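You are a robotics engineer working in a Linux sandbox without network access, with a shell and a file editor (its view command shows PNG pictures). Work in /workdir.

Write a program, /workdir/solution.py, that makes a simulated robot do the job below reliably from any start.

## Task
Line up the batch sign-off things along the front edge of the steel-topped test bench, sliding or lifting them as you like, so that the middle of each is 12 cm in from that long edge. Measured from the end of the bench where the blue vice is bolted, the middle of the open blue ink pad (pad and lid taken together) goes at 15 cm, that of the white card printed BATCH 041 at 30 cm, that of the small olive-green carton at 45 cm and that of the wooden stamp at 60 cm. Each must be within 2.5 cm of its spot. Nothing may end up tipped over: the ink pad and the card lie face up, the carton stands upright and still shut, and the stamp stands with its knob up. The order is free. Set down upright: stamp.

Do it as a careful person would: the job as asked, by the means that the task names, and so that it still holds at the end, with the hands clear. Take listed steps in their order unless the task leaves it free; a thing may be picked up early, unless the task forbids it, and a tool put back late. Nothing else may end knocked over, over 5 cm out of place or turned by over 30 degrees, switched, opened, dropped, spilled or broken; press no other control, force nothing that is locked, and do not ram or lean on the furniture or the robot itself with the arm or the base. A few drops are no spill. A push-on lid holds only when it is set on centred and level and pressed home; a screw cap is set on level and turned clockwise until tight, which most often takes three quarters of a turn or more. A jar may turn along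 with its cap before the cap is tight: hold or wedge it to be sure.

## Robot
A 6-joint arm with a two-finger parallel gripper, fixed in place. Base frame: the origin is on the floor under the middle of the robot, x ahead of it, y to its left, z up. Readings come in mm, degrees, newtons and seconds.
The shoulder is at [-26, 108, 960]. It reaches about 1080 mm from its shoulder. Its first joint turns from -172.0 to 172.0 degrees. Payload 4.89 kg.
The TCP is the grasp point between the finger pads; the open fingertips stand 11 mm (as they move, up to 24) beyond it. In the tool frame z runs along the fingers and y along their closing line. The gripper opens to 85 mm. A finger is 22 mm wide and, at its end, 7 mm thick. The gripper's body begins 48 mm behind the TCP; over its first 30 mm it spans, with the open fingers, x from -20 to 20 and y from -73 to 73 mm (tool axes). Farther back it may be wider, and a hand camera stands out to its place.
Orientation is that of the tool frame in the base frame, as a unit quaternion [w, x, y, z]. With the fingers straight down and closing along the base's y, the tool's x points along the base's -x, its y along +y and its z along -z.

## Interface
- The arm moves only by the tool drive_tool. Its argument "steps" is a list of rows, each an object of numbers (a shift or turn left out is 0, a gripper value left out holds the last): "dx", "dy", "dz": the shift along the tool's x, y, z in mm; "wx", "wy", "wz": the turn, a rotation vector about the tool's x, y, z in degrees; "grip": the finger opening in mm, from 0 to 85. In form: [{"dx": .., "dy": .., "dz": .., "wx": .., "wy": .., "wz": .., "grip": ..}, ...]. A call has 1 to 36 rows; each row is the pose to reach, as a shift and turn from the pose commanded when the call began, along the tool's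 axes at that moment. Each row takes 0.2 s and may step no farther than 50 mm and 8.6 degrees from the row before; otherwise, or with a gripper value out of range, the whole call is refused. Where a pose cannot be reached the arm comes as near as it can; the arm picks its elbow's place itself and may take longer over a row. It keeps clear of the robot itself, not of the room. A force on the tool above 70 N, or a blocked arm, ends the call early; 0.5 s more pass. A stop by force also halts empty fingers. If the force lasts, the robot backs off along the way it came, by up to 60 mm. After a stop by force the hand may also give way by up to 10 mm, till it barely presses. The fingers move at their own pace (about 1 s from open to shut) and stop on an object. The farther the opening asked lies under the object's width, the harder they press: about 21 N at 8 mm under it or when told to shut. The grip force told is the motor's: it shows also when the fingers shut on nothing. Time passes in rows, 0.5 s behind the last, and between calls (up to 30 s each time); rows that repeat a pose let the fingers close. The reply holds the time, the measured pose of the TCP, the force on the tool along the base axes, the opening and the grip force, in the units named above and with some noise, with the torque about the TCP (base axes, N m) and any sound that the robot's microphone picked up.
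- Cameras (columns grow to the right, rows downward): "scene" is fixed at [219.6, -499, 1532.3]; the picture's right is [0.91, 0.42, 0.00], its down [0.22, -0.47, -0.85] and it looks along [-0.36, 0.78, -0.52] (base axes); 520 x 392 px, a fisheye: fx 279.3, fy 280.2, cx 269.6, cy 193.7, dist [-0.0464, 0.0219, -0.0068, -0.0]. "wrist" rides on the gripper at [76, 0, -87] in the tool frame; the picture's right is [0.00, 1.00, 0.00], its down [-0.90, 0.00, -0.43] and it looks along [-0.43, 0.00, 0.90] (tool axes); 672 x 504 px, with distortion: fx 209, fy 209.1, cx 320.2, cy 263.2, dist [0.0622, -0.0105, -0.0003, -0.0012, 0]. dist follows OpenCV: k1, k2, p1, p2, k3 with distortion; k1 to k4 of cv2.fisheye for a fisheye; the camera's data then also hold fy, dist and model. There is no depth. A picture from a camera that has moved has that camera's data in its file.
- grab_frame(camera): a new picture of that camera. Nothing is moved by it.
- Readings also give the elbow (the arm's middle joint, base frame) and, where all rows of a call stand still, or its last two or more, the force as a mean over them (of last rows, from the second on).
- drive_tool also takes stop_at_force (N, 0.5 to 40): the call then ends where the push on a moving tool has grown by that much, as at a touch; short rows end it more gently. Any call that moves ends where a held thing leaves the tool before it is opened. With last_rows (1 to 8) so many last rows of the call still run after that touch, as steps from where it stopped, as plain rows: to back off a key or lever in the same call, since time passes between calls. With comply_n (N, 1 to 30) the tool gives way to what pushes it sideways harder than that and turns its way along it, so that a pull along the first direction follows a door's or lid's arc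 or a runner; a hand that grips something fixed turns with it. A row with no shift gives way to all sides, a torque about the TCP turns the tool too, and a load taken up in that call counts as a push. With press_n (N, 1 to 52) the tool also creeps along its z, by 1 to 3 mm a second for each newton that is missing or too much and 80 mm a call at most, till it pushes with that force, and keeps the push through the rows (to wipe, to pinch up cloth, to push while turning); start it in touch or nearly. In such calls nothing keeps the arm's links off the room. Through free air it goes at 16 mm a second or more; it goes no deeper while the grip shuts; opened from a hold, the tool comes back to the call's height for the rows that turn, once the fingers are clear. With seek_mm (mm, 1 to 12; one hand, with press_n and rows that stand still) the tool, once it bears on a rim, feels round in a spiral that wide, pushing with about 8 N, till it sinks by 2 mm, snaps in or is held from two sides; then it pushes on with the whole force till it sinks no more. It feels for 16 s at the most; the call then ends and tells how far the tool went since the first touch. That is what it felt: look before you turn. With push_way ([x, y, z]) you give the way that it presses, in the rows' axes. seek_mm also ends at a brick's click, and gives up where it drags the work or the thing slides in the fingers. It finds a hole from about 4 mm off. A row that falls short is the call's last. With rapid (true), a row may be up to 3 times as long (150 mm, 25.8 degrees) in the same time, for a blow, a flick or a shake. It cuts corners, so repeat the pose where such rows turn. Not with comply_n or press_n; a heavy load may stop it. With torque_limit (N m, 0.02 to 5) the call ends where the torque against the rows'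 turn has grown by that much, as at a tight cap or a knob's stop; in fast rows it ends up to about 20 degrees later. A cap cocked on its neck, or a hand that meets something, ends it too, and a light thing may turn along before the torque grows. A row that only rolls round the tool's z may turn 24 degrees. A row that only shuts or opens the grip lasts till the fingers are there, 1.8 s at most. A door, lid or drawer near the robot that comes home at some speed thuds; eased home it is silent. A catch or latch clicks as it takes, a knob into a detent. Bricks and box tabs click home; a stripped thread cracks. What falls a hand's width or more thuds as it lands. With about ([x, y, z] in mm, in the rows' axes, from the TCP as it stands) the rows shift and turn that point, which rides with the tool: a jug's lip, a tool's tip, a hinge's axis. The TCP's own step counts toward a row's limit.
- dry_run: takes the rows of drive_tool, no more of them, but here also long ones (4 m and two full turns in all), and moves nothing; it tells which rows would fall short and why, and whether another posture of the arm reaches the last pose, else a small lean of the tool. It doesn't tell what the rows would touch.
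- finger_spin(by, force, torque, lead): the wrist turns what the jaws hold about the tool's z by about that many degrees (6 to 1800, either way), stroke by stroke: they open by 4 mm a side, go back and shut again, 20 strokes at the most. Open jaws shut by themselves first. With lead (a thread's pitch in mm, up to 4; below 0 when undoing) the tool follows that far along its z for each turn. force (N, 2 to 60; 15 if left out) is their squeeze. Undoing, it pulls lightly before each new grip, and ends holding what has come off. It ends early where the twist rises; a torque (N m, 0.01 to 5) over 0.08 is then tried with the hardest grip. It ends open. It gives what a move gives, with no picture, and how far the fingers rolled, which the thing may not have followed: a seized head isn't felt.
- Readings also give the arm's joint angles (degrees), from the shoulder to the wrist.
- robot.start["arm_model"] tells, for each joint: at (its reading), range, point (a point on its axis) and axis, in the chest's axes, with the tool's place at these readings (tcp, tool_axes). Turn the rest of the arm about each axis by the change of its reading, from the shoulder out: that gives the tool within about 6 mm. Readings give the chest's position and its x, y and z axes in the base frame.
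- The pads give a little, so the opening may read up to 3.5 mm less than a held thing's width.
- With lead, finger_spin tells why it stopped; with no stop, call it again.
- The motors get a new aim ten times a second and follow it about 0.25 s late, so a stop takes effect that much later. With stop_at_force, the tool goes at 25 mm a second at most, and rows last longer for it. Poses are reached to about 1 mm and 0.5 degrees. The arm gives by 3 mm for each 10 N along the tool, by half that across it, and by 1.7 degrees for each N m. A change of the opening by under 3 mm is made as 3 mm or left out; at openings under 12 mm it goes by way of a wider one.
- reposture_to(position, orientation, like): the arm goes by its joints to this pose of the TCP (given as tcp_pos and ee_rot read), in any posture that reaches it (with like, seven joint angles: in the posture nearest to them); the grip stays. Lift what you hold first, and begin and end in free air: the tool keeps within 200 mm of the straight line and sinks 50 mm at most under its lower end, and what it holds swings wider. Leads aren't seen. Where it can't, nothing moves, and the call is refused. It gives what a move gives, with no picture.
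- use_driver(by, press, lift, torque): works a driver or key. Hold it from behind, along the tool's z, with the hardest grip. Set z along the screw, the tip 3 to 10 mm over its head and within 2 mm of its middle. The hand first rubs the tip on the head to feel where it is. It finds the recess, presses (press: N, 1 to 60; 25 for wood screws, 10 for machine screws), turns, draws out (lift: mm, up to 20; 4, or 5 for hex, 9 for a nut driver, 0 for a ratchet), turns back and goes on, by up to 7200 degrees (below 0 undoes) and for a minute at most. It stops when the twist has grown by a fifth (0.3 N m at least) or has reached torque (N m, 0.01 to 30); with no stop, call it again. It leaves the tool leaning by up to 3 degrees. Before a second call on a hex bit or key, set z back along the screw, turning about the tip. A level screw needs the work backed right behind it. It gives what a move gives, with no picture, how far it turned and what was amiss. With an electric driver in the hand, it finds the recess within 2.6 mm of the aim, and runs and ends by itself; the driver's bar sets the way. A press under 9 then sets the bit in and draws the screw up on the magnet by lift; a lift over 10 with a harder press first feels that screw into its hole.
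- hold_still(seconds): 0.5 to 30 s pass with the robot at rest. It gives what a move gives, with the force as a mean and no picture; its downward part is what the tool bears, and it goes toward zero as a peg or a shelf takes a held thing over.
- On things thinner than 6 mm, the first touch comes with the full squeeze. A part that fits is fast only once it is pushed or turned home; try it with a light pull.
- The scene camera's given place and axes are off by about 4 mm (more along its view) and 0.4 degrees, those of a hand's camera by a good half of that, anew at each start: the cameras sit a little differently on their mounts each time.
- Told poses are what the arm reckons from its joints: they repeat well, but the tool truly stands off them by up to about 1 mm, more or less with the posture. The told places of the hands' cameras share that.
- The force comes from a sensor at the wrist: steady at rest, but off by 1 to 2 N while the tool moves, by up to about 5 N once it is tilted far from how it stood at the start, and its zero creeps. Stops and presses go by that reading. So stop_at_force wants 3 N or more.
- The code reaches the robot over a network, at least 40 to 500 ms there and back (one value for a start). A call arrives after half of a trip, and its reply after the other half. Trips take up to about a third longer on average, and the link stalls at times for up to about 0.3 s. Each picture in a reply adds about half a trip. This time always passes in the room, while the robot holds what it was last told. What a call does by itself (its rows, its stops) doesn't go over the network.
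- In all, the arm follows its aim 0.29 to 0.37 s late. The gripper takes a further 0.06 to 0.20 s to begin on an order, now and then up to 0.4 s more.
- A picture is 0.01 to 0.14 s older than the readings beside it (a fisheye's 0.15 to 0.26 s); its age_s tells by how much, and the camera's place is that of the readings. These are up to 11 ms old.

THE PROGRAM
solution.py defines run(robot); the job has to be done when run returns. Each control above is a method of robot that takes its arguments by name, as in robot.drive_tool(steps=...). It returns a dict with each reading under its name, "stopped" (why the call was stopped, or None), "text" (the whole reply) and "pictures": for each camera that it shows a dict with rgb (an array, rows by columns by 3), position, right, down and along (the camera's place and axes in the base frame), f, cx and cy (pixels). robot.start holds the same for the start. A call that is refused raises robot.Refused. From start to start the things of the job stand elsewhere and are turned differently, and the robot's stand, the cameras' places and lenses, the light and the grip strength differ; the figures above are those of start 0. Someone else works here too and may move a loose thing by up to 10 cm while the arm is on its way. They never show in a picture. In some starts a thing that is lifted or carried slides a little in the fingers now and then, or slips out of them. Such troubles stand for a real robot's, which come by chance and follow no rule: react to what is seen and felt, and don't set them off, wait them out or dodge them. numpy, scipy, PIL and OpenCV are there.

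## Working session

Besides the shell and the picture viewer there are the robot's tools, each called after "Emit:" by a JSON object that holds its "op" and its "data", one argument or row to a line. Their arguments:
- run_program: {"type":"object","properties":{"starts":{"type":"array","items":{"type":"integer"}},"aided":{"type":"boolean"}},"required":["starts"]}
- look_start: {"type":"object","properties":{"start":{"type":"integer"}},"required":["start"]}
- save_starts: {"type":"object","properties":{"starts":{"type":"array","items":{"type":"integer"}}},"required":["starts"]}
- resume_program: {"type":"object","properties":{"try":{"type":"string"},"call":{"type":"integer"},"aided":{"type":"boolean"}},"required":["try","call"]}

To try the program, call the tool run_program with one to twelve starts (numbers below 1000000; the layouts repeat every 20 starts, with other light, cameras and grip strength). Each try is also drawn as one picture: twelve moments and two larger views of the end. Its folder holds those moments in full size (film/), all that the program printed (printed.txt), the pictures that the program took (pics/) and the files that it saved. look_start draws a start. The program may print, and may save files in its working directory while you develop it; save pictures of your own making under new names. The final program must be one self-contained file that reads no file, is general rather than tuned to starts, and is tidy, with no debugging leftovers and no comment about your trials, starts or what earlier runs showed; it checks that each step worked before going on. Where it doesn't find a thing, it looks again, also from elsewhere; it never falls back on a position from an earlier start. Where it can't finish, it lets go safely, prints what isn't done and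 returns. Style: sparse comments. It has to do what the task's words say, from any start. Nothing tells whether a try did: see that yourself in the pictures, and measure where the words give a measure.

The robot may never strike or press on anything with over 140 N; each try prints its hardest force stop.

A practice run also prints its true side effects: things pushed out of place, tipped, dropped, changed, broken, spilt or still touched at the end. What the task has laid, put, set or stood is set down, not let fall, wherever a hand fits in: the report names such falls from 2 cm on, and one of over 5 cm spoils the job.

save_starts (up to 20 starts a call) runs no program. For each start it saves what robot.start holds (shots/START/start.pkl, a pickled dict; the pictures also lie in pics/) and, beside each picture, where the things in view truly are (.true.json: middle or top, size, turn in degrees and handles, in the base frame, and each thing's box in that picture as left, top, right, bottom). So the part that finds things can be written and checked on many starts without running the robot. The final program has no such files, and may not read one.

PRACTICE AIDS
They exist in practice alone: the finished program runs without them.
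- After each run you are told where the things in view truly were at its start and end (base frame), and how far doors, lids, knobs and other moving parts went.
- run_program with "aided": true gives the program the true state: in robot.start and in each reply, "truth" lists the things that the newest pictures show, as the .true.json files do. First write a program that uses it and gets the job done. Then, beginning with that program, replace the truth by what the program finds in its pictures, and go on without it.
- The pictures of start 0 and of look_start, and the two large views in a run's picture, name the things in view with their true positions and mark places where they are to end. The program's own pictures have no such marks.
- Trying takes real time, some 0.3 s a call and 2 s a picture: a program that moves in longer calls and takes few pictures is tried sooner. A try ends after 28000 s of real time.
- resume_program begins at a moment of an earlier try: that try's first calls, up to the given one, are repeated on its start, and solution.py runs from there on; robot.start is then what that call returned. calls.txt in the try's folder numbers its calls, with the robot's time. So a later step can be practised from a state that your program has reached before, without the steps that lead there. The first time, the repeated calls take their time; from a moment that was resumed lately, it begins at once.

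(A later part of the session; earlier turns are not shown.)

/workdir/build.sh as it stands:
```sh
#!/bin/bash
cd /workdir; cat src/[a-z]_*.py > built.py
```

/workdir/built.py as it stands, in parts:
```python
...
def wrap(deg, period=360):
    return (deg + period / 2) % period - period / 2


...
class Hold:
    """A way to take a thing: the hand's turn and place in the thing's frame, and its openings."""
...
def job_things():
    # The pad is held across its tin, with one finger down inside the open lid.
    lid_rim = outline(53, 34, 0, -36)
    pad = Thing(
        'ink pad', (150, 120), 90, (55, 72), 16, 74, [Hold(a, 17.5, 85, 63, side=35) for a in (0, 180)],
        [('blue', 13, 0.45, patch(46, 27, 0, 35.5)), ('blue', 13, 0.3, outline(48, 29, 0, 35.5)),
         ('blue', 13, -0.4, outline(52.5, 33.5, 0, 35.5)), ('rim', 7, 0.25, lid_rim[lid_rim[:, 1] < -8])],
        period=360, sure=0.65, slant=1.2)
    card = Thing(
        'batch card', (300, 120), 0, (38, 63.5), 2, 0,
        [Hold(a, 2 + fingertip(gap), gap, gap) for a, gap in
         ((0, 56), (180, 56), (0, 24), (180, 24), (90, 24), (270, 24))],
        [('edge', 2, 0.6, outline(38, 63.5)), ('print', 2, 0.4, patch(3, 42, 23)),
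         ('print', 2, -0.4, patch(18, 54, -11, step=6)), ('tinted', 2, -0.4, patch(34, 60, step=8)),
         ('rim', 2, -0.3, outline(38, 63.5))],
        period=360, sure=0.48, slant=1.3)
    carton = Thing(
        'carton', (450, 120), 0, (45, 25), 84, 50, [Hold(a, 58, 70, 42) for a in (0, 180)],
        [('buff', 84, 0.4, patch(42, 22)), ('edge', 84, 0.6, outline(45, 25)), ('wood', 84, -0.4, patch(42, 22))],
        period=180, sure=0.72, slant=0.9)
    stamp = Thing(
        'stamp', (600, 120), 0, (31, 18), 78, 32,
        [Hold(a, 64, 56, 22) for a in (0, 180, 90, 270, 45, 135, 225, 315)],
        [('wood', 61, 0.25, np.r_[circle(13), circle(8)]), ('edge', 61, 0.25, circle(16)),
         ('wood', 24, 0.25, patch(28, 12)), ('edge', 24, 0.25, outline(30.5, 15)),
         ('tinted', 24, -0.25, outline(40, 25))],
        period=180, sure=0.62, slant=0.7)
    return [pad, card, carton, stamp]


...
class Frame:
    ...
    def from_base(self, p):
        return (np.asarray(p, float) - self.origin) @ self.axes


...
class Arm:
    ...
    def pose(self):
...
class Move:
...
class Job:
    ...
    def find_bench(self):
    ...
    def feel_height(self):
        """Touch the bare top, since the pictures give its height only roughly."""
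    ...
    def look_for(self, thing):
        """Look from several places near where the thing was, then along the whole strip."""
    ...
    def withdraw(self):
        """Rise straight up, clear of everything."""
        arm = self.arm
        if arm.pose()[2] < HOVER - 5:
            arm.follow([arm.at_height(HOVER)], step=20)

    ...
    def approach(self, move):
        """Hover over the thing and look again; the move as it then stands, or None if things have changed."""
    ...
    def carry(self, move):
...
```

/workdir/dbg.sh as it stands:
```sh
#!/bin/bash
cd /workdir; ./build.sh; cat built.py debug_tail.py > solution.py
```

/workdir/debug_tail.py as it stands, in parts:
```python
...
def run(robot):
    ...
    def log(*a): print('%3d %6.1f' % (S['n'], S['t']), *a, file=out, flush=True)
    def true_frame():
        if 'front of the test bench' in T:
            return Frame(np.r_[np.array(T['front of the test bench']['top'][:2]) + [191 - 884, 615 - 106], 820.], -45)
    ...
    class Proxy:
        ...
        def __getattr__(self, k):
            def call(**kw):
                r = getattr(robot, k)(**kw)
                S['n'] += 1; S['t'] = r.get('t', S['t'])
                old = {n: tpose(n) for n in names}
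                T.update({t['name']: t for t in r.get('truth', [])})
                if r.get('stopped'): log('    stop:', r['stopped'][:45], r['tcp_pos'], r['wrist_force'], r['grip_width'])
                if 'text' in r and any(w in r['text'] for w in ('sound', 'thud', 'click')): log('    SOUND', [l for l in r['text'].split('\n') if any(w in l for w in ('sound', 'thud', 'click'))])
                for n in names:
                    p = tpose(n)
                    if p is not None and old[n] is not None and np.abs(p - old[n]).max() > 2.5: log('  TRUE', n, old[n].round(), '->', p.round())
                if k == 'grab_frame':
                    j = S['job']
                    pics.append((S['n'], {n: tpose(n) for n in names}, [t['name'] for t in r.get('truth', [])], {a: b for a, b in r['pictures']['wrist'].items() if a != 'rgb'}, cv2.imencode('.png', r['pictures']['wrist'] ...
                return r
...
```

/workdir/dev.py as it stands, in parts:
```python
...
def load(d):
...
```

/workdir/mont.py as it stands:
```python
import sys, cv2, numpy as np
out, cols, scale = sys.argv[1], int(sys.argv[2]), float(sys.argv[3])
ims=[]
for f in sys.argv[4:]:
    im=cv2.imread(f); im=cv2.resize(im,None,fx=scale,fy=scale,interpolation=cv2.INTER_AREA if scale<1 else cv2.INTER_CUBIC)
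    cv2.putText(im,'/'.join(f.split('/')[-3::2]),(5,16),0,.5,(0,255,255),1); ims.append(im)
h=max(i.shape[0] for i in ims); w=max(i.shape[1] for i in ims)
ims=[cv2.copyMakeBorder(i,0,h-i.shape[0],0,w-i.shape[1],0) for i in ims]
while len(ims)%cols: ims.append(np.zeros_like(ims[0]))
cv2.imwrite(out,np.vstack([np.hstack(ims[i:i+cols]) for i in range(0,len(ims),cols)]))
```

```bash
cd /workdir && for s in 1 5 8 10 9; do echo == $s; grep -v survey runs/007_start$s/dbg.txt | cut -c1-170 | grep -v 'force on the tool chan' | grep -v choose ; done | head -150; grep -h 'take' runs/007*/dbg.txt | awk '$6>60'
```

```text
== 1
  8   14.1 bench err [ 4.7  1.5 -1.4] -0.05 side 1.4 rise 0.0
 14   35.3 bench err [ 4.7  1.5 -0.5] -0.05 side 1.4 rise 1.0
 21   48.0 approach True ink pad [643 153 115] e(-1,4,0)
 27   62.2 take True 20.8 75.8 29.6 [0.2, -0.1, 0.2]
 28   64.1   TRUE ink pad [650. 151. 115.   0.   0.] -> [648. 151. 115.   0.  12.]
 29   70.5   TRUE ink pad [648. 151. 115.   0.  12.] -> [416.  64.  56.   3.   3.]
 30   76.6   TRUE ink pad [416.  64.  56.   3.   3.] -> [156. 119.  90.   2.   4.]
 31   78.1   TRUE ink pad [156. 119.  90.   2.   4.] -> [156. 119.  90.   2.   0.]
 31   78.1 set_down dz 8.6 72.9
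 41   95.4 approach True batch card [383 177  20] e(4,0,0)
 46  110.3   TRUE batch card [383. 178.  20.   0.   0.] -> [306. 131.   1.   0.   0.]
 56  129.7 approach True batch card [305 128   1] e(3,-0,0)
 61  142.4   TRUE batch card [305. 130.   1.   0.   0.] -> [303. 123.   0.   0.   0.]
 71  160.4 approach True carton [508 170  31] e(3,1,1)
 75  169.9 take True 57.7 50.0 24.9 [0.2, 0.0, 0.1]
 76  171.8   TRUE carton [510. 170.  30.   0.   0.] -> [510. 170.  30.   1.  11.]
 77  174.5   TRUE carton [510. 170.  30.   1.  11.] -> [452. 121.   0.   0.  12.]
 78  176.6   TRUE carton [452. 121.   0.   0.  12.] -> [452. 121.   0.   0.   0.]
 78  176.6 set_down dz 0.1 50.0
 87  192.4 approach True stamp [808  72 132] e(-5,5,2)
 91  201.6 take True 64.3 31.1 24.9 [-0.2, -0.2, 0.4]
 92  203.5   TRUE stamp [818.  67. -50.   1.   0.] -> [818.  67. -51.   1.  12.]
 93  207.7     stop: stopped in row 18: the held thing left the to [708.5, 264.9, 897.1] [0.2, 0.3, -0.2] 21.5
 93  207.7   TRUE stamp [818.  67. -51.   1.  12.] -> [646. 107. -26.   0.   0.]
102  226.2 approach True stamp [644 104 154] e(3,-3,0)
106  235.5 take True 64.2 31.1 25.3 [0.1, 0.2, 0.4]
107  237.5   TRUE stamp [646. 107. -26.   0.   0.] -> [646. 107. -25.   0.  12.]
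108  240.0   TRUE stamp [646. 107. -25.   0.  12.] -> [602. 122.   0.   1.  11.]
109  242.2   TRUE stamp [602. 122.   0.   1.  11.] -> [602. 122.   0.   0.   0.]
109  242.2 set_down dz 0.1 31.1
116  255.6 FINAL ink pad 6 tilt 0 | batch card 3 tilt 0 | carton 2 tilt 0 | stamp 2 tilt 0 pics 28 cpu 12
== 5
  8   13.4 bench err [ 3.3 -2.1  0.6] -0.06 side 0.5 rise 0.0
 15   36.0 bench err [ 3.3 -2.1 -1.4] -0.06 side 0.5 rise -1.9
 22   48.0 approach True ink pad [646 153 115] e(0,1,-0)
 24   55.7   TRUE ink pad [649. 150. 115.   0.   0.] -> [586.  76. 109.   0.   0.]
 24   55.7 take False 28.1 85.1 0.8 [0.9, 0.2, 0.4]
 31   67.5 approach True ink pad [583  79 109] e(0,1,0)
 37   81.3 take True 21.3 76.0 35.2 [-0.2, 0.1, 0.1]
 38   83.4   TRUE ink pad [585.  75. 109.   0.   1.] -> [586.  74. 110.   0.  13.]
 39   91.2   TRUE ink pad [586.  74. 110.   0.  13.] -> [153. 117.  90.   0.  13.]
 40   93.6   TRUE ink pad [153. 117.  90.   0.  13.] -> [153. 117.  90.   0.   0.]
 40   93.6 set_down dz -1.2 76.0
 50  112.1 approach True batch card [304 228  20] e(-0,1,0)
 55  127.5   TRUE batch card [308. 225.  20.   0.   0.] -> [308. 135.   4.   0.   0.]
 63  145.4 approach True batch card [304 137   4] e(0,1,-0)
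 68  158.6   TRUE batch card [308. 135.   4.   0.   0.] -> [304. 120.   0.   0.   0.]
 78  177.7 approach True carton [441 213  31] e(1,0,1)
 82  187.6 take True 58.5 50.0 29.2 [0.1, 0.4, 0.6]
 83  189.6   TRUE carton [444. 209.  30.   0.   0.] -> [445. 210.  30.   1.  11.]
 84  192.4   TRUE carton [445. 210.  30.   1.  11.] -> [453. 117.   0.   1.  12.]
 85  194.7   TRUE carton [453. 117.   0.   1.  12.] -> [453. 117.   0.   1.   0.]
 85  194.7 set_down dz 0.6 50.0
 94  210.9 approach True stamp [781  80 132] e(-2,4,2)
 98  220.4 take True 64.8 31.2 33.6 [-0.1, 0.1, 0.2]
 99  222.4   TRUE stamp [786.  74. -50.   0.   0.] -> [787.  74. -51.   0.  12.]
100  226.7   TRUE stamp [787.  74. -51.   0.  12.] -> [607. 117.  -2.   1.  11.]
101  228.8   TRUE stamp [607. 117.  -2.   1.  11.] -> [607. 117.  -2.   1.   0.]
101  228.8 set_down dz 0.3 31.2
108  242.9 FINAL ink pad 5 tilt 0 | batch card 3 tilt 0 | carton 5 tilt 0 | stamp 8 tilt 0 pics 27 cpu 12
== 8
  8   15.4 bench err [2.8 1.4 1.1] -0.03 side -0.8 rise 0.0
 15   40.3 bench err [ 2.8  1.4 -0.2] -0.03 side -0.8 rise -1.3
 24   57.6 approach True ink pad [645 153 115] e(-1,4,0)
 26   66.0   TRUE ink pad [649. 150. 115.   0.   0.] -> [608.  74. 124.   0.   0.]
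 26   66.0 take False 27.6 85.1 0.7 [0.5, -0.2, 1.0]
 35   84.3 approach True ink pad [604  76 124] e(-2,3,-0)
 41  100.6 take True 21.7 75.9 30.0 [0.0, -0.3, 0.5]
 42  102.9   TRUE ink pad [608.  74. 124.   0.   0.] -> [607.  73. 124.   0.  12.]
 43  107.9   TRUE ink pad [607.  73. 124.   0.  12.] -> [391.  64.  66.   0.  12.]
 44  113.0   TRUE ink pad [391.  64.  66.   0.  12.] -> [152. 117.  90.   0.  12.]
 45  115.4   TRUE ink pad [152. 117.  90.   0.  12.] -> [152. 118.  90.   0.   0.]
 45  115.4 set_down dz -0.1 75.9
 55  135.8 approach True batch card [360 186  20] e(3,2,-0)
 60  152.5   TRUE batch card [359. 185.  20.   0.   0.] -> [304. 127.   2.   0.   0.]
 70  174.5 approach True batch card [304 127   2] e(3,1,-0)
 75  189.1   TRUE batch card [304. 127.   2.   0.   0.] -> [300. 120.   0.   0.   0.]
 85  210.0 approach True carton [488 183  31] e(3,3,1)
 89  221.3 take True 58.5 49.6 31.3 [-0.6, -0.8, 0.8]
 90  223.5   TRUE carton [488. 181.  30.   0.   0.] -> [487. 182.  30.   1.  11.]
 91  226.6   TRUE carton [487. 182.  30.   1.  11.] -> [449. 121.   0.   1.  11.]
 92  228.9   TRUE carton [449. 121.   0.   1.  11.] -> [448. 120.   0.   1.   0.]
 92  228.9 set_down dz 0.4 49.6
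101  247.1 approach True stamp [797 130 132] e(-4,6,2)
105  258.3 take True 64.5 31.1 31.5 [-0.4, 0.0, 3.3]
106  260.5   TRUE stamp [805. 126. -50.   1.   0.] -> [803. 124. -50.   1.  11.]
107  265.1   TRUE stamp [803. 124. -50.   1.  11.] -> [610. 120.  -2.   1.  12.]
108  267.5   TRUE stamp [610. 120.  -2.   1.  12.] -> [610. 120.  -2.   1.   0.]
108  267.5 set_down dz 0.2 31.1
115  282.8 FINAL ink pad 3 tilt 0 | batch card 0 tilt 0 | carton 2 tilt 0 | stamp 10 tilt 0 pics 30 cpu 13
== 10
  8   15.0 bench err [ 3.6 -3.   1.4] -0.02 side 0.6 rise 0.0
 14   38.5 bench err [ 3.6 -3.  -1. ] -0.02 side 0.6 rise -2.3
 21   51.6 approach True ink pad [701 177 115] e(-1,0,-0)
 27   67.1 take True 20.9 76.0 25.6 [0.5, 0.0, -0.6]
 28   69.2   TRUE ink pad [704. 173. 115.   0.   0.] -> [704. 174. 115.   1.  11.]
 29   75.4   TRUE ink pad [704. 174. 115.   1.  11.] -> [445.  54.  74.   1.   5.]
 30   81.4   TRUE ink pad [445.  54.  74.   1.   5.] -> [154. 116.  90.   1.   5.]
 31   83.3   TRUE ink pad [154. 116.  90.   1.   5.] -> [155. 117.  90.   1.   0.]
 31   83.3 set_down dz 6.6 72.5
 41  103.3 approach True batch card [350 192  20] e(1,-0,-0)
 46  119.6   TRUE batch card [353. 189.  20.   0.   0.] -> [307. 129.   3.   0.   0.]
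 56  141.0 approach True batch card [303 131   3] e(-1,0,0)
 61  155.0   TRUE batch card [306. 128.   3.   0.   0.] -> [303. 120.   0.   0.   0.]
 71  175.4 approach True carton [507 174  30] e(0,1,-0)
 75  186.4 take True 59.1 49.6 16.8 [-0.2, 0.5, 2.4]
 76  188.6   TRUE carton [511. 170.  30.   0.   0.] -> [511. 170.  30.   0.  11.]
 77  191.6   TRUE carton [511. 170.  30.   0.  11.] -> [454. 116.   0.   0.  12.]
 78  193.8   TRUE carton [454. 116.   0.   0.  12.] -> [454. 116.   0.   0.   0.]
 78  193.8 set_down dz 0.2 49.6
 87  211.5 approach True stamp [778  53 131] e(-2,3,1)
 91  222.0 take True 63.8 31.3 21.9 [-0.9, -0.2, 0.1]
 92  224.2   TRUE stamp [784.  47. -50.   0.   0.] -> [783.  48. -50.   0.  11.]
 93  226.2     stop: stopped in row 6: the held thing left the too [800.1, 200.0, 895.4] [-0.3, -0.2, -1.3] 21.5
 93  226.2   TRUE stamp [783.  48. -50.   0.  11.] -> [769.  57. -48.   0.   0.]
104  249.4 approach True stamp [763  63 133] e(-2,3,1)
108  260.1 take True 64.4 31.3 22.2 [-0.7, 0.1, 0.0]
109  262.3   TRUE stamp [769.  57. -48.   0.   0.] -> [770.  57. -48.   1.  12.]
110  266.7   TRUE stamp [770.  57. -48.   1.  12.] -> [607. 116.  -1.   0.  12.]
111  269.0   TRUE stamp [607. 116.  -1.   0.  12.] -> [607. 116.  -1.   0.   0.]
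111  269.0 set_down dz 0.0 31.3
118  283.9 FINAL ink pad 6 tilt 0 | batch card 4 tilt 0 | carton 6 tilt 0 | stamp 8 tilt 0 pics 29 cpu 12
== 9
  8   14.8 bench err [ 2.8 -1.8 -2.8] -0.06 side 0.3 rise 0.0
 15   38.8 bench err [ 2.8 -1.8 -1.4] -0.06 side 0.3 rise 1.5
 24   55.2 approach True ink pad [666 134 115] e(-1,0,0)
 30   70.1 take True 21.3 76.0 29.6 [-0.2, 0.2, -1.1]
 31   72.3   TRUE ink pad [668. 131. 115.   0.   0.] -> [668. 131. 115.   0.  12.]
 32   77.8   TRUE ink pad [668. 131. 115.   0.  12.] -> [412.  62.  62.   1.  11.]
 33   83.2   TRUE ink pad [412.  62.  62.   1.  11.] -> [153. 118.  90.   2.   3.]
 34   85.2   TRUE ink pad [153. 118.  90.   2.   3.] -> [153. 118.  90.   2.   0.]
 34   85.2 set_down dz 6.8 72.4
 44  104.9 approach False batch card UNSEEN [328 191  20] e(1,-0,0)
 50  119.4 approach True batch card [328 191  20] e(0,0,-0)
 55  134.8   TRUE batch card [330. 189.  20.   0.   0.] -> [305. 129.   3.   0.   0.]
 65  156.1 approach True batch card [303 129   3] e(-0,-0,-0)
 70  170.3   TRUE batch card [305. 128.   3.   0.   0.] -> [303. 120.   0.   0.   0.]
 80  190.4 approach True carton [508 173  30] e(1,0,-0)
 84  201.2 take True 58.4 49.6 31.1 [0.0, 0.2, 2.1]
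 85  203.3   TRUE carton [510. 170.  30.   1.   0.] -> [510. 170.  30.   0.  11.]
 86  206.3   TRUE carton [510. 170.  30.   0.  11.] -> [452. 118.   0.   1.  11.]
 87  208.6   TRUE carton [452. 118.   0.   1.  11.] -> [453. 117.   0.   0.   0.]
 87  208.6 set_down dz 0.5 49.6
 96  226.5 approach True stamp [801 113 130] e(-3,2,0)
100  236.9 take True 64.2 31.2 31.0 [-0.1, 0.0, -0.3]
101  239.0   TRUE stamp [806. 107. -50.   0.   0.] -> [808. 107. -51.   0.  12.]
102  243.6   TRUE stamp [808. 107. -51.   0.  12.] -> [607. 117.  -1.   1.  12.]
103  245.8   TRUE stamp [607. 117.  -1.   1.  12.] -> [607. 117.   0.   1.   0.]
103  245.8 set_down dz 0.4 31.2
 27   62.2 take True 20.8 75.8 29.6 [0.2, -0.1, 0.2]
 27   67.1 take True 20.9 76.0 25.6 [0.5, 0.0, -0.6]
 26   69.1 take False 27.3 85.2 0.0 [0.0, -0.4, 1.0]
 41  103.8 take True 24.1 72.4 21.9 [-1.5, -0.5, 6.9]
 59  144.6 take True 24.6 72.4 22.2 [-1.3, 0.2, 7.3]
 29   63.3 take True 20.8 76.0 18.7 [0.4, -0.9, 0.3]
 27   75.0 take True 21.0 76.0 26.8 [0.3, -0.5, -0.1]
 24   55.7 take False 28.1 85.1 0.8 [0.9, 0.2, 0.4]
 37   81.3 take True 21.3 76.0 35.2 [-0.2, 0.1, 0.1]
 30   76.9 take True 21.1 75.9 39.7 [0.2, 0.3, 0.6]
 27   73.7 take True 21.3 75.9 30.2 [0.0, 0.1, 0.3]
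 26   66.0 take False 27.6 85.1 0.7 [0.5, -0.2, 1.0]
 41  100.6 take True 21.7 75.9 30.0 [0.0, -0.3, 0.5]
 30   70.1 take True 21.3 76.0 29.6 [-0.2, 0.2, -1.1]
```

```bash
cd /workdir && ls runs/007_start2; sed -n 34,44p runs/007_start2/calls.txt | cut -c1-400; python3 - <<'E'
import json,glob
t=json.load(open(glob.glob('shots/0/pics/*wrist*.true.json')[0]))
for x in (t if isinstance(t,list) else t.get('things',t)):
    if 'pad' in str(x.get('name')) or 'stamp' in str(x.get('name')): print(x)
E
```

```text
calls.txt
dbg.txt
film
film.png
pics
pics.pkl
printed.txt
solution.py
34 87.1 s drive_tool
35 87.6 s grab_frame
36 90.0 s drive_tool
37 96.2 s drive_tool
38 98.1 s drive_tool
39 100.2 s drive_tool
40 102.1 s drive_tool
41 103.8 s drive_tool
42 106.1 s drive_tool
43 108.3 s drive_tool
44 110.3 s drive_tool
{'name': 'ink pad', 'centre': [756.0, 262.0, 828.0], 'size': [110.0, 144.0, 16.0], 'yaw': -110.0, 'tilt': 0, 'foot_top_z': [820.0, 836.0], 'box': [237, 349, 294, 399]}
{'name': 'rubber stamp', 'centre': [795.0, 91.0, 859.0], 'size': [62.0, 32.0, 78.0], 'yaw': -95.0, 'tilt': 0, 'foot_top_z': [820.0, 898.0], 'handles': [[795.0, 91.0, 881.0]], 'box': [203, 391, 213, 396]}
```

```bash
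cd /workdir && sed -n 23,31p runs/006_start0/calls.txt; python3 - <<'E'
import re
s=open('debug_tail.py').read()
s=s.replace("""                if r.get('stopped'): log(""","""                if k != 'grab_frame' and true_frame():
                    print(S['n'], S['t'], len(kw.get('steps', [])), true_frame().from_base(r['tcp_pos']).round(1), r['wrist_force'], r['grip_width'], r['gripper_force'], (r.get('stopped') or '')[:40], [l[:150] for l in r['text'].split('\\n') if 'short' in l], file=out2, flush=True)
                if r.get('stopped'): log(""")
s=s.replace("    T = {}\n","    out2 = open('states.txt', 'w')\n    T = {}\n")
open('debug_tail.py','w').write(s)
E
./dbg.sh
```

```text
23 54.3 s drive_tool
24 54.6 s grab_frame
25 56.8 s drive_tool
26 62.8 s drive_tool
27 64.5 s drive_tool
28 66.3 s drive_tool
29 68.0 s drive_tool
30 69.5 s drive_tool
31 71.6 s drive_tool
```

```bash
cd /workdir && ls runs/007_start2/pics | head -50; python3 mont.py view/a.png 2 1 runs/007_start2/pics/*024*wrist.png runs/007_start2/pics/*035*wrist.png
```

```text
000_scene.json
000_scene.png
000_wrist.json
000_wrist.png
002_wrist.json
002_wrist.png
005_wrist.json
005_wrist.png
007_wrist.json
007_wrist.png
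010_wrist.json
010_wrist.png
013_wrist.json
013_wrist.png
025_wrist.json
025_wrist.png
027_wrist.json
027_wrist.png
030_wrist.json
030_wrist.png
033_wrist.json
033_wrist.png
040_wrist.json
040_wrist.png
042_wrist.json
042_wrist.png
045_wrist.json
045_wrist.png
047_wrist.json
047_wrist.png
064_wrist.json
064_wrist.png
066_wrist.json
066_wrist.png
069_wrist.json
069_wrist.png
071_wrist.json
071_wrist.png
090_wrist.json
090_wrist.png
092_wrist.json
092_wrist.png
095_wrist.json
095_wrist.png
097_wrist.json
097_wrist.png
108_wrist.json
108_wrist.png
111_wrist.json
111_wrist.png[ WARN:0@0.009] global loadsave.cpp:275 findDecoder imread_('runs/007_start2/pics/*024*wrist.png'): can't open/read file: check file path/integrity
Traceback (most recent call last):
  File "/workdir/mont.py", line 5, in <module>
    im=cv2.imread(f); im=cv2.resize(im,None,fx=scale,fy=scale,interpolation=cv2.INTER_AREA if scale<1 else cv2.INTER_CUBIC)
                         ~~~~~~~~~~^^^^^^^^^^^^^^^^^^^^^^^^^^^^^^^^^^^^^^^^^^^^^^^^^^^^^^^^^^^^^^^^^^^^^^^^^^^^^^^^^^^^^^^^
cv2.error: OpenCV(4.12.0) /io/opencv/modules/imgproc/src/resize.cpp:4208: error: (-215:Assertion failed) !ssize.empty() in function 'resize'
```

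```bash
cd /workdir && ./build.sh && sed -e 's/for a in (0, 180, 90, 270, 45, 135, 225, 315)/for a in (90, 270)/' -e 's/side=35/side=34/' built.py > tmp.py && cat tmp.py debug_tail.py > solution.py
```

```text
(no output)
```

Emit:
{"op": "run_program", "data": {
  "starts": [1,10,2],
  "aided": true
}}

```text
start 1: the program ran to its end; ended at 222 s after 102 calls; force stops 0; side effects: none; picture: runs/008_start1/film.png
truly, at the start (base frame, mm): ink pad middle [756.0, 262.0, 828.0], turned -110.0 degrees; front of the test bench top [884.0, 106.0, 820.0], turned -135.0 degrees; batch card middle [588.0, 470.0, 821.0], turned -115.0 degrees; small carton middle [672.0, 375.0, 861.0], turned -105.0 degrees; rubber stamp middle [817.0, 84.0, 859.0], turned -95.0 degrees; small carton flap middle [672.0, 375.0, 904.0], turned to -0.0 degrees (shut 0.0, open 100.0)
truly, at the end (base frame, mm): ink pad middle [383.0, 589.0, 828.0], turned -136.0 degrees; batch card middle [490.0, 488.0, 821.0], turned -136.0 degrees; small carton middle [596.0, 382.0, 861.0], turned -135.0 degrees; vice crank middle [484.0, 753.0, 914.0], turned to 0.0 degrees (shut 0.0, open 2520.0); vice jaw middle [573.0, 842.0, 874.0], slid to 0.0 (shut 0.0, open 28.0); small carton flap middle [596.0, 382.0, 904.0], turned to -0.0 degrees (shut 0.0, open 100.0); bench scale middle [710.0, 732.0, 829.0], turned -45.0 degrees; rejected valve middle [764.0, 530.0, 831.0], turned -37.0 degrees; reject tray middle [774.0, 534.0, 840.0], turned -135.0 degrees
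truly, parts that move: small carton flap turns from 0 (shut) to 100 (open) degrees: -0 at the start, -0 to -0 on the way, -0 at the end; vice crank turns from 0 (shut) to 2520 (open) degrees: 0 at the start, 0 to 0 on the way, 0 at the end; bench scale tare button slides from 0 (shut) to 2 (open) mm: -0 at the start, -0 to -0 on the way, -0 at the end; vice jaw slides from 0 (shut) to 28 (open) mm: 0 at the start, 0 to 0 on the way, 0 at the end; tally button slides from 0 (shut) to 4 (open) mm: -0 at the start, -0 to -0 on the way, -0 at the end; tally zero button slides from 0 (shut) to 4 (open) mm: -0 at the start, -0 to -0 on the way, -0 at the end
The ink pad is in place, 0 mm from its spot.
The batch card is in place, 6 mm from its spot.
The carton is in place, 4 mm from its spot.
The stamp is in place, 2 mm from its spot.

start 10: the program ran to its end; ended at 690 s after 345 calls; force stops 0; side effects: none; picture: runs/008_start10/film.png
truly, at the start (base frame, mm): ink pad middle [848.0, 275.0, 828.0], turned -110.0 degrees; front of the test bench top [919.0, 142.0, 820.0], turned -135.0 degrees; batch card middle [609.0, 535.0, 821.0], turned -115.0 degrees; small carton middle [707.0, 410.0, 861.0], turned -105.0 degrees; rubber stamp middle [814.0, 130.0, 859.0], turned -95.0 degrees; small carton flap middle [707.0, 411.0, 904.0], turned to -0.0 degrees (shut 0.0, open 100.0)
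truly, at the end (base frame, mm): ink pad middle [417.0, 623.0, 828.0], turned -135.0 degrees; front of the test bench top [919.0, 142.0, 820.0], turned -135.0 degrees; batch card middle [684.0, 655.0, 821.0], turned -91.0 degrees; small carton middle [630.0, 413.0, 861.0], turned -135.0 degrees; rubber stamp middle [734.0, 307.0, 859.0], turned -36.0 degrees; small carton flap middle [630.0, 414.0, 904.0], turned to -0.0 degrees (shut 0.0, open 100.0); rejected valve middle [799.0, 566.0, 831.0], turned -37.0 degrees; reject tray middle [810.0, 569.0, 840.0], turned -135.0 degrees; rejected valve middle [787.0, 592.0, 831.0], turned -40.0 degrees; bench scale tare button middle [724.0, 668.0, 839.0], slid to -0.0 (shut 0.0, open 2.0); passed valve middle [880.0, 504.0, 831.0], turned -53.0 degrees; pass tray middle [901.0, 477.0, 840.0], turned -135.0 degrees; passed valve middle [898.0, 483.0, 831.0], turned -47.0 degrees; dust cap middle [987.0, 396.0, 889.0], turned -135.0 degrees; capped sample valve middle [987.0, 396.0, 862.0], turned -135.0 degrees; weighing bowl middle [905.0, 679.0, 848.0], turned -135.0 degrees
truly, parts that move: small carton flap turns from 0 (shut) to 100 (open) degrees: -0 at the start, -0 to -0 on the way, -0 at the end; vice crank turns from 0 (shut) to 2520 (open) degrees: 0 at the start, 0 to 0 on the way, 0 at the end; bench scale tare button slides from 0 (shut) to 2 (open) mm: -0 at the start, -0 to -0 on the way, -0 at the end; vice jaw slides from 0 (shut) to 28 (open) mm: 0 at the start, 0 to 0 on the way, 0 at the end; tally button slides from 0 (shut) to 4 (open) mm: -0 at the start, -0 to -0 on the way, -0 at the end; tally zero button slides from 0 (shut) to 4 (open) mm: -0 at the start, -0 to -0 on the way, -0 at the end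; top bench drawer slides from 0 (shut) to 380 (open) mm: 0 at the start, 0 to 0 on the way, 0 at the end; gauge lifting knob slides from 0 (shut) to 40 (open) mm: -0 at the start, -0 to -0 on the way, -0 at the end
The ink pad is in place, 3 mm from its spot.
Not done: the batch card is 209 mm from its spot.
The carton is in place, 0 mm from its spot.
The stamp is in place, 5 mm from its spot.

start 2: the program ran to its end; ended at 329 s after 129 calls; force stops 0; side effects: none; picture: runs/008_start2/film.png
truly, at the start (base frame, mm): ink pad middle [756.0, 333.0, 828.0], turned -110.0 degrees; front of the test bench top [884.0, 177.0, 820.0], turned -135.0 degrees; batch card middle [571.0, 612.0, 821.0], turned -115.0 degrees; small carton middle [684.0, 502.0, 861.0], turned -105.0 degrees; rubber stamp middle [776.0, 134.0, 859.0], turned -95.0 degrees; small carton flap middle [685.0, 503.0, 904.0], turned to -0.0 degrees (shut 0.0, open 100.0)
truly, at the end (base frame, mm): ink pad middle [383.0, 660.0, 828.0], turned -135.0 degrees; front of the test bench top [884.0, 177.0, 820.0], turned -135.0 degrees; batch card middle [486.0, 560.0, 821.0], turned -134.0 degrees; small carton middle [593.0, 454.0, 861.0], turned -135.0 degrees; rubber stamp middle [700.0, 343.0, 859.0], turned -43.0 degrees; small carton flap middle [593.0, 454.0, 904.0], turned to 0.3 degrees (shut 0.0, open 100.0); dust cap middle [952.0, 432.0, 889.0], turned -135.0 degrees; pass tray middle [866.0, 513.0, 840.0], turned -135.0 degrees; passed valve middle [863.0, 519.0, 831.0], turned -47.0 degrees; passed valve middle [844.0, 540.0, 831.0], turned -53.0 degrees; passed valve middle [885.0, 503.0, 831.0], turned -46.0 degrees; capped sample valve middle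 [952.0, 432.0, 862.0], turned -135.0 degrees; reject tray middle [774.0, 605.0, 840.0], turned -135.0 degrees; rejected valve middle [764.0, 601.0, 831.0], turned -37.0 degrees; sample valve middle [983.0, 463.0, 862.0], turned -135.0 degrees; dust cap middle [1020.0, 364.0, 889.0], turned -135.0 degrees
truly, parts that move: small carton flap turns from 0 (shut) to 100 (open) degrees: -0 at the start, -0 to 0.3 on the way, 0.3 at the end; bench scale tare button slides from 0 (shut) to 2 (open) mm: -0 at the start, -0 to -0 on the way, -0 at the end; vice crank turns from 0 (shut) to 2520 (open) degrees: 0 at the start, 0 to 0 on the way, 0 at the end; vice jaw slides from 0 (shut) to 28 (open) mm: 0 at the start, 0 to 0 on the way, 0 at the end; tally button slides from 0 (shut) to 4 (open) mm: -0 at the start, -0 to -0 on the way, -0 at the end; tally zero button slides from 0 (shut) to 4 (open) mm: -0 at the start, -0 to -0 on the way, -0 at the end; top bench drawer slides from 0 (shut) to 380 (open) mm: 0 at the start, 0 to 0 on the way, 0 at the end
The ink pad is in place, 1 mm from its spot.
The batch card is in place, 5 mm from its spot.
The carton is in place, 4 mm from its spot.
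The stamp is in place, 1 mm from its spot.
```

```bash
cd /workdir && cat runs/008_start10/dbg.txt | cut -c1-200 | grep -v 'force on the tool chan' | head -60; echo; grep -A12 "choose.*stamp" runs/008_start1/dbg.txt | cut -c1-150 | head -14
```

```text
  8   15.0 bench err [ 3.6 -3.   1.4] 0.01 side 0.5 rise 0.0
 15   39.5 bench err [ 3.6 -3.  -1.1] 0.01 side 0.5 rise -2.4
 20   49.4 survey ink pad [701 177 115] e(-1,-0,-0) | batch card [350 192  20] e(0,0,-0) | carton [508 173  30] e(1,1,0) | stamp [782  50 135] e(1,-1,5)
 20   49.4 choose 0.3s ('ink pad', 0, 85, [[701, 177, 115], [651, 117, 115], [521, 57, 115], [461, 47, 85], [401, 77, 55], [150, 120, 90]]) None
 22   52.7 approach True ink pad [701 177 115] e(-1,-0,0)
 28   67.6 take True 20.4 76.0 26.4 [-0.5, -0.1, -0.7]
 29   69.8   TRUE ink pad [705. 173. 115.   0.   0.] -> [704. 174. 115.   0.  12.]
 30   76.0   TRUE ink pad [704. 174. 115.   0.  12.] -> [445.  55.  74.   3.   4.]
 31   77.7     stop: stopped in row 5: the held thing left the too [555.3, 453.4, 852.2] [0.1, -1.2, 2.5] 62.3
 31   77.7   TRUE ink pad [445.  55.  74.   3.   4.] -> [410.  69.  60.   0.   0.]
 31   77.7   TRUE batch card [353. 189.  20.   0.   0.] -> [321. 327.  44.   0.   0.]
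 41   95.6 survey ink pad [406  73  60] e(0,0,-0) | batch card [317 328  45] e(-0,-2,1) | carton [508 173  29] e(1,1,-1) | stamp [781  50 130] e(1,-1,-0)
 41   95.6 choose 0.2s ('ink pad', 0, 85, [[406, 73, 60], [150, 120, 90]]) None
 43  100.4 approach True ink pad [406  73  60] e(1,0,-0)
 49  115.8 take True 20.0 76.0 27.8 [-0.3, -0.2, -0.7]
 50  118.4     stop: stopped in row 6: the held thing left the too [556.9, 443.1, 854.0] [-0.5, 0.1, 0.7] 63.2
 60  135.8 survey ink pad [407  73  60] e(-1,0,-0) | batch card [318 328  45] e(1,-2,1) | carton [506 173  30] e(-0,-0,-0) | stamp [781  50 130] e(0,-1,-0)
 60  135.8 choose 0.2s ('ink pad', 0, 85, [[407, 73, 60], [227, 103, 60], [150, 120, 90]]) None
 62  140.5 approach True ink pad [407  73  60] e(0,0,-0)
 68  155.9 take True 20.0 76.0 26.4 [-0.3, -0.3, -0.9]
 69  158.1   TRUE ink pad [412.  69.  60.   0.   0.] -> [410.  69.  60.   0.  12.]
 70  163.6   TRUE ink pad [410.  69.  60.   0.  12.] -> [154. 116.  90.   1.  12.]
 71  166.1   TRUE ink pad [154. 116.  90.   1.  12.] -> [155. 115.  90.   0.   0.]
 71  166.1 set_down dz 0.1 76.0
 83  186.4 survey ink pad [151 118  90] e(-1,0,-0) | batch card [317 327  46] e(-0,-2,2) | carton [506 173  30] e(-1,-0,0) | stamp [781  50 130] e(0,-1,-0)
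 83  186.4 choose 0.2s ('batch card', 0, 56, [[317, 327, 46], [317, 217, 76], [307, 137, 16], [300, 120, 0]]) None
 85  191.7 approach False batch card UNSEEN [317 327  46] e(-0,-2,2)
 95  211.4 survey ink pad [150 118  90] e(-1,-0,-0) | batch card [317 328  45] e(-0,-2,1) | carton [506 172  31] e(-1,-0,1) | stamp [781  50 130] e(1,-1,0)
 95  211.4 choose 0.2s ('batch card', 0, 56, [[317, 328, 45], [317, 218, 75], [317, 148, 30], [300, 120, 0]]) None
 97  216.6 approach False batch card UNSEEN [317 328  45] e(-0,-2,1)
107  235.2 survey ink pad [151 118  90] e(-1,0,-0) | batch card [318 328  45] e(0,-1,1) | carton [507 173  30] e(-0,0,-0) | stamp [781  49 130] e(0,-1,0)
107  235.2 choose 0.2s ('batch card', 0, 56, [[318, 328, 45], [318, 218, 75], [318, 148, 30], [300, 120, 0]]) None
109  240.4 approach False batch card UNSEEN [318 328  45] e(0,-1,1)
119  259.1 survey ink pad [151 118  90] e(-1,0,-0) | batch card [318 328  45] e(1,-1,1) | carton [507 173  30] e(-0,0,-0) | stamp [781  50 130] e(0,-1,-0)
119  259.1 choose 0.2s ('batch card', 0, 56, [[318, 328, 45], [318, 218, 75], [318, 148, 30], [300, 120, 0]]) None
121  264.3 approach False batch card UNSEEN [318 328  45] e(1,-1,1)
129  279.7 survey ink pad [151 118  90] e(-1,-0,-0) | batch card [318 328  45] e(1,-2,1) | carton [507 173  30] e(-0,0,-0) | stamp [781  50 130] e(0,-1,-0)
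129  279.7 choose 0.1s ('carton', 0, 70, [[507, 173, 30], [450, 120, 0]]) None
131  283.8 approach True carton [507 173  30] e(0,0,-0)
135  294.5 take True 58.1 49.6 22.1 [-0.9, 0.0, 0.5]
136  296.7   TRUE carton [511. 169.  30.   0.   0.] -> [511. 170.  30.   1.  12.]
137  299.6   TRUE carton [511. 170.  30.   1.  12.] -> [453. 117.   0.   0.  12.]
138  302.0   TRUE carton [453. 117.   0.   0.  12.] -> [454. 117.   0.   0.   0.]
138  302.0 set_down dz 0.2 49.6
149  324.4 survey ink pad [151 118  90] e(-1,-0,-0) | batch card [318 328  45] e(1,-2,1) | carton [450 120   0] e(-0,-0,-0) | stamp [781  49 130] e(0,-1,0)
149  324.4 choose 0.1s ('stamp', 270, 56, [[781, 49, -230], [691, 109, -200], [600, 120, -180]]) None
151  328.3 approach True stamp [782  50 122] e(2,-0,-8)
155  339.2 take True 63.9 30.7 22.1 [-0.8, 0.2, 0.0]
156  341.4   TRUE stamp [785.  47. -50.   0.   0.] -> [786.  46. -50.   0.  12.]
157  346.1   TRUE stamp [786.  46. -50.   0.  12.] -> [602. 116.   9.   0.  12.]
158  348.4   TRUE stamp [602. 116.   9.   0.  12.] -> [602. 116.   9.   0.   0.]
158  348.4 set_down dz -0.3 30.7
167  363.9 survey ink pad [151 118  90] e(-1,-0,-0) | batch card [318 328  45] e(1,-2,1) | carton [448 120   0] e(-2,-0,-0) | stamp [599 118   8] e(0,-1,-1)
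167  363.9 choose 0.2s ('batch card', 0, 56, [[318, 328, 45], [318, 218, 75], [308, 158, 15], [300, 120, 0]]) None
169  367.7 approach False batch card UNSEEN [318 328  45] e(1,-2,1)
177  380.6 survey ink pad [151 118  91] e(0,-0,1) | batch card [317 327  46] e(-1,-3,2) | carton [450 121   0] e(-0,0,-0) | stamp [605 119   8] e(6,0,-1)
177  380.6 choose 0.2s ('batch card', 0, 56, [[317, 327, 46], [317, 217, 76], [307, 147, 16], [300, 120, 0]]) None
179  384.5 approach False batch card UNSEEN [317 327  46] e(-1,-3,2)
185  395.6 survey ink pad [150 118  90] e(-1,0,0) | batch card [318 328  45] e(1,-2,1) | carton [450 120   0] e(-0,-0,-0) | stamp [605 119   7] e(6,0,-2)
185  395.6 choose 0.2s ('batch card', 0, 56, [[318, 328, 45], [318, 218, 75], [308, 148, 15], [300, 120, 0]]) None

 86  189.6 choose 0.1s ('stamp', 270, 56, [[814, 69, -230], [600, 120, -180]]) None
 88  192.9 approach True stamp [815  67 133] e(2,1,3)
 92  202.2 take True 64.3 31.1 25.3 [-0.1, 0.2, 0.5]
 93  204.2   TRUE stamp [819.  66. -50.   0.   0.] -> [817.  66. -50.   1.  12.]
 94  208.7   TRUE stamp [817.  66. -50.   1.  12.] -> [605. 120.  -3.   1.  13.]
 95  210.9     stop: stopped in row 8: the force on the tool chang [705.4, 273.2, 884.0] [-0.1, 0.4, 1.0] 31.1
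 95  210.9   TRUE stamp [605. 120.  -3.   1.  13.] -> [605. 120.  -3.   1.   0.]
 95  210.9 set_down dz -0.1 31.1
102  222.1 survey ink pad [150 120  89] e(1,4,0) | batch card [294 122   0] e(-2,2,1) | carton [446 122   1] e(0,2,1) | stamp [601 121  -3] e(1,2,1)
102  222.1 choose 0.0s None None
102  222.1 FINAL ink pad 5 tilt 0 | batch card 2 tilt 0 | carton 2 tilt 0 | stamp 5 tilt 0 pics 25 cpu 10
```

```bash
cd /workdir && cat > exp_tail.py <<'E'

def line_up(self):
    self.find_bench()
    for thing in self.things:
        if not thing.seen:
            self.look_for(thing)
    self.feel_height()
    stamp = self.things[3]
    for k in range(14):
        stamp.seen = False
        self.look_for(stamp)
        if not stamp.seen: return
        goal = np.array([800, 60, 0]) if stamp.pose[0] > 900 else np.array([980, 100, 0])
        start = stamp.pose.copy(); start[2] = wrap(start[2] - 90, 180) + 90
        goal[2] = 180 if start[2] > 90 else 0
        hold = Hold(-90 if start[2] > 90 else 90, 64, 56, 22)
        move = Move(stamp, hold, np.array([start, goal], float))
        if self.approach(move):
            self.carry(move)
            self.withdraw()
Job.line_up = line_up
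E
cat built.py exp_tail.py debug_tail.py > solution.py; grep -B1 -A14 'choose.*ink pad' runs/008_start2/dbg.txt | grep -E 'take|stop|TRUE' | cut -c1-150 | head -12; sed -n '/^3[5-9] /p;/^4[0-3] /p' runs/008_start2/states.txt | cut -c1-150
```

```text
 30   77.0 take True 21.2 76.0 22.7 [-0.3, -0.4, 1.7]
 31   79.4   TRUE ink pad [649. 150. 115.   0.   0.] -> [649. 148. 115.   1.  11.]
 32   84.4   TRUE ink pad [649. 148. 115.   1.  11.] -> [398.  88.  96.   2.   5.]
 33   89.5   TRUE ink pad [398.  88.  96.   2.   5.] -> [153. 118.  90.   2.   0.]
 34   91.3     stop: stopped in row 4: the force on the tool chang [361.6, 687.5, 849.8] [0.0, -0.4, -0.4] 72.4
 47  124.1     stop: stopped in row 21: the force on the tool chan [575.8, 609.4, 842.3] [-0.1, -0.4, 1.1] 56.4
 49  130.7   TRUE batch card [321. 216.  20.   0.   0.] -> [302. 134.   5.   0.   0.]
35 92.9 1 [119.4 121.8  29.9] [0.0, -0.5, 0.2] 85.2 0.0  []
36 95.8 8 [119.1 122.  129.4] [-0.1, -0.4, -0.2] 85.2 0.0  []
37 98.1 6 [154.4 177.1 199.4] [-0.4, -0.2, 0.2] 85.2 0.0  []
39 103.0 13 [480.6 277.8 199.6] [-0.2, 0.1, 0.2] 85.2 0.1  []
41 107.8 14 [804.1  80.2 200.1] [0.0, 0.0, 0.0] 85.2 0.1  []
43 113.4 18 [323.4 219.5 130. ] [-0.2, -0.3, 0.3] 85.2 0.1  []
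```

Emit:
{"op": "run_program", "data": {
  "starts": [1,10],
  "aided": true
}}

```text
start 1: the program ran to its end; ended at 323 s after 171 calls; force stops 0; side effects: none; picture: runs/009_start1/film.png
truly, at the start (base frame, mm): ink pad middle [756.0, 262.0, 828.0], turned -110.0 degrees; front of the test bench top [884.0, 106.0, 820.0], turned -135.0 degrees; batch card middle [588.0, 470.0, 821.0], turned -115.0 degrees; small carton middle [672.0, 375.0, 861.0], turned -105.0 degrees; rubber stamp middle [817.0, 84.0, 859.0], turned -95.0 degrees; small carton flap middle [672.0, 375.0, 904.0], turned to -0.0 degrees (shut 0.0, open 100.0)
truly, at the end (base frame, mm): ink pad middle [756.0, 262.0, 828.0], turned -110.0 degrees; front of the test bench top [884.0, 106.0, 820.0], turned -135.0 degrees; batch card middle [588.0, 470.0, 821.0], turned -115.0 degrees; small carton middle [672.0, 375.0, 861.0], turned -105.0 degrees; rubber stamp middle [800.0, 86.0, 859.0], turned -60.0 degrees; capped sample valve middle [1020.0, 293.0, 862.0], turned -135.0 degrees; capped sample valve middle [986.0, 327.0, 862.0], turned -135.0 degrees; small carton flap middle [672.0, 375.0, 904.0], turned to -0.0 degrees (shut 0.0, open 100.0); capped sample valve middle [952.0, 361.0, 862.0], turned -135.0 degrees; sample valve middle [1051.0, 324.0, 862.0], turned -135.0 degrees; sample valve middle [1017.0, 358.0, 862.0], turned -135.0 degrees; sample valve middle [1085.0, 290.0, 862.0], turned -135.0 degrees; sample valve middle [983.0, 392.0, 862.0], turned -135.0 degrees; tally zero button middle [1156.0, 188.0, 880.0], slid to -0.0 (shut 0.0, open 4.0); pass tray middle [866.0, 442.0, 840.0], turned -135.0 degrees; passed valve middle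 [885.0, 432.0, 831.0], turned -46.0 degrees
truly, parts that move: small carton flap turns from 0 (shut) to 100 (open) degrees: -0 at the start, -0 to -0 on the way, -0 at the end; vice crank turns from 0 (shut) to 2520 (open) degrees: 0 at the start, 0 to 0 on the way, 0 at the end; bench scale tare button slides from 0 (shut) to 2 (open) mm: -0 at the start, -0 to -0 on the way, -0 at the end; vice jaw slides from 0 (shut) to 28 (open) mm: 0 at the start, 0 to 0 on the way, 0 at the end; tally button slides from 0 (shut) to 4 (open) mm: -0 at the start, -0 to -0 on the way, -0 at the end; tally zero button slides from 0 (shut) to 4 (open) mm: -0 at the start, -0 to -0 on the way, -0 at the end; gauge lifting knob slides from 0 (shut) to 40 (open) mm: -0 at the start, -0 to -0 on the way, -0 at the end
Not done: the ink pad is 498 mm from its spot.
Not done: the batch card is 99 mm from its spot.
Not done: the carton is 76 mm from its spot.
Not done: the stamp is 209 mm from its spot.

start 10: the program ran to its end; ended at 425 s after 205 calls; force stops 0; side effects: none; picture: runs/009_start10/film.png
truly, at the start (base frame, mm): ink pad middle [848.0, 275.0, 828.0], turned -110.0 degrees; front of the test bench top [919.0, 142.0, 820.0], turned -135.0 degrees; batch card middle [609.0, 535.0, 821.0], turned -115.0 degrees; small carton middle [707.0, 410.0, 861.0], turned -105.0 degrees; rubber stamp middle [814.0, 130.0, 859.0], turned -95.0 degrees; small carton flap middle [707.0, 411.0, 904.0], turned to -0.0 degrees (shut 0.0, open 100.0)
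truly, at the end (base frame, mm): ink pad middle [848.0, 275.0, 828.0], turned -110.0 degrees; front of the test bench top [919.0, 142.0, 820.0], turned -135.0 degrees; rubber stamp middle [967.0, 37.0, 859.0], turned -37.0 degrees; dust cap middle [1021.0, 362.0, 889.0], turned -135.0 degrees; capped sample valve middle [1021.0, 362.0, 862.0], turned -135.0 degrees; gauge lifting knob middle [1280.0, 163.0, 1030.0], slid to -0.0 (shut 0.0, open 40.0); sample valve middle [1052.0, 393.0, 862.0], turned -135.0 degrees; marker pen middle [1337.0, 51.0, 829.0], turned 35.0 degrees
truly, parts that move: small carton flap turns from 0 (shut) to 100 (open) degrees: -0 at the start, -0 to -0 on the way, -0 at the end; vice crank turns from 0 (shut) to 2520 (open) degrees: 0 at the start, 0 to 0 on the way, 0 at the end; bench scale tare button slides from 0 (shut) to 2 (open) mm: -0 at the start, -0 to -0 on the way, -0 at the end; vice jaw slides from 0 (shut) to 28 (open) mm: 0 at the start, 0 to 0 on the way, 0 at the end; tally button slides from 0 (shut) to 4 (open) mm: -0 at the start, -0 to -0 on the way, -0 at the end; tally zero button slides from 0 (shut) to 4 (open) mm: -0 at the start, -0 to -0 on the way, -0 at the end; top bench drawer slides from 0 (shut) to 380 (open) mm: 0 at the start, 0 to 0 on the way, 0 at the end; gauge lifting knob slides from 0 (shut) to 40 (open) mm: -0 at the start, -0 to -0 on the way, -0 at the end
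Not done: the ink pad is 555 mm from its spot.
Not done: the batch card is 87 mm from its spot.
Not done: the carton is 78 mm from its spot.
Not done: the stamp is 355 mm from its spot.
```

```bash
cd /workdir && for s in 1 10; do echo == $s; grep -E 'left|set_down|False|FINAL' -A1 runs/009_start$s/dbg.txt | grep -v -e '^--' -e approach| cut -c1-140 | head -24; done; grep -c take runs/009*/dbg.txt; grep TRUE runs/009_start*/dbg.txt | awk '{print $(NF-1)}' | sort | uniq -c
```

```text
== 1
 27   62.9 set_down dz 0.7 31.1
 41   89.1 set_down dz -0.3 30.7
 55  115.3 set_down dz 0.5 31.1
 69  141.9 set_down dz -4.5 29.6
 70  143.2   TRUE stamp [800.  57.  -9.   9.   0.] -> [802.  57.  -9.   0.   0.]
 83  168.8 set_down dz 0.7 30.0
 97  195.2 set_down dz -0.1 30.7
127  240.1 set_down dz 0.8 31.1
141  266.0 set_down dz 11.3 30.7
142  267.3   TRUE stamp [805.  58.  -9.   3.   0.] -> [806.  58.  -9.   0.   0.]
155  292.4 set_down dz 1.3 31.1
169  319.1 set_down dz 0.0 30.7
171  323.0 FINAL ink pad 500 tilt 0 | batch card 102 tilt 0 | carton 78 tilt 0 | stamp 214 tilt 0 pics 33 cpu 8
== 10
 27   69.5 set_down dz -0.1 31.3
 45  102.9 set_down dz 0.0 30.7
 59  132.7 set_down dz -2.5 29.6
 60  134.4   TRUE stamp [962.  81.   6.  15.  -1.] -> [960.  82.   2.   0.   0.]
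 73  160.2 set_down dz 0.2 30.7
 87  189.8 set_down dz 0.1 30.7
103  220.1 set_down dz -5.4 29.6
104  221.9   TRUE stamp [800.  59.   9.   8.   0.] -> [804.  60.  11.   0.   0.]
117  249.8 set_down dz 0.0 30.7
133  279.6 set_down dz 1.4 30.4
134  281.2   TRUE stamp [803.  55.  11.   3.   0.] -> [804.  54.  11.   0.   0.]
147  309.5 set_down dz 1.6 30.4
148  311.1   TRUE stamp [959.  89.  -6.   5.   0.] -> [958.  90.  -6.   0.   0.]
161  336.4 set_down dz -5.6 29.6
162  337.9   TRUE stamp [801.  64.   9.   9.  -1.] -> [803.  64.  13.   0.   0.]
175  365.2 set_down dz 8.5 29.9
176  366.8   TRUE stamp [958.  88.  -6.   3.   0.] -> [957.  88.  -6.   0.   0.]
189  391.5 set_down dz 0.1 30.7
203  421.1 set_down dz 0.4 30.7
205  424.4 FINAL ink pad 558 tilt 0 | batch card 87 tilt 0 | carton 78 tilt 0 | stamp 359 tilt 0 pics 35 cpu 8
runs/009_start1/dbg.txt:10
runs/009_start10/dbg.txt:13
     40 0.
     24 1.
      2 15.
      1 2.
      4 3.
      2 5.
      2 8.
      4 9.
```

```bash
cd /workdir && sed -i 's/hold = Hold(-90 if start\[2\] > 90 else 90, 64, 56, 22)/start[2] = wrap(start[2] - 100, 180) + 100; goal[2] = 150 if k % 4 < 2 else 120; hold = Hold(0, 64, 56, 22)/; s/range(14)/range(24)/' exp_tail.py && cat built.py exp_tail.py debug_tail.py > solution.py
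```

```text
(no output)
```

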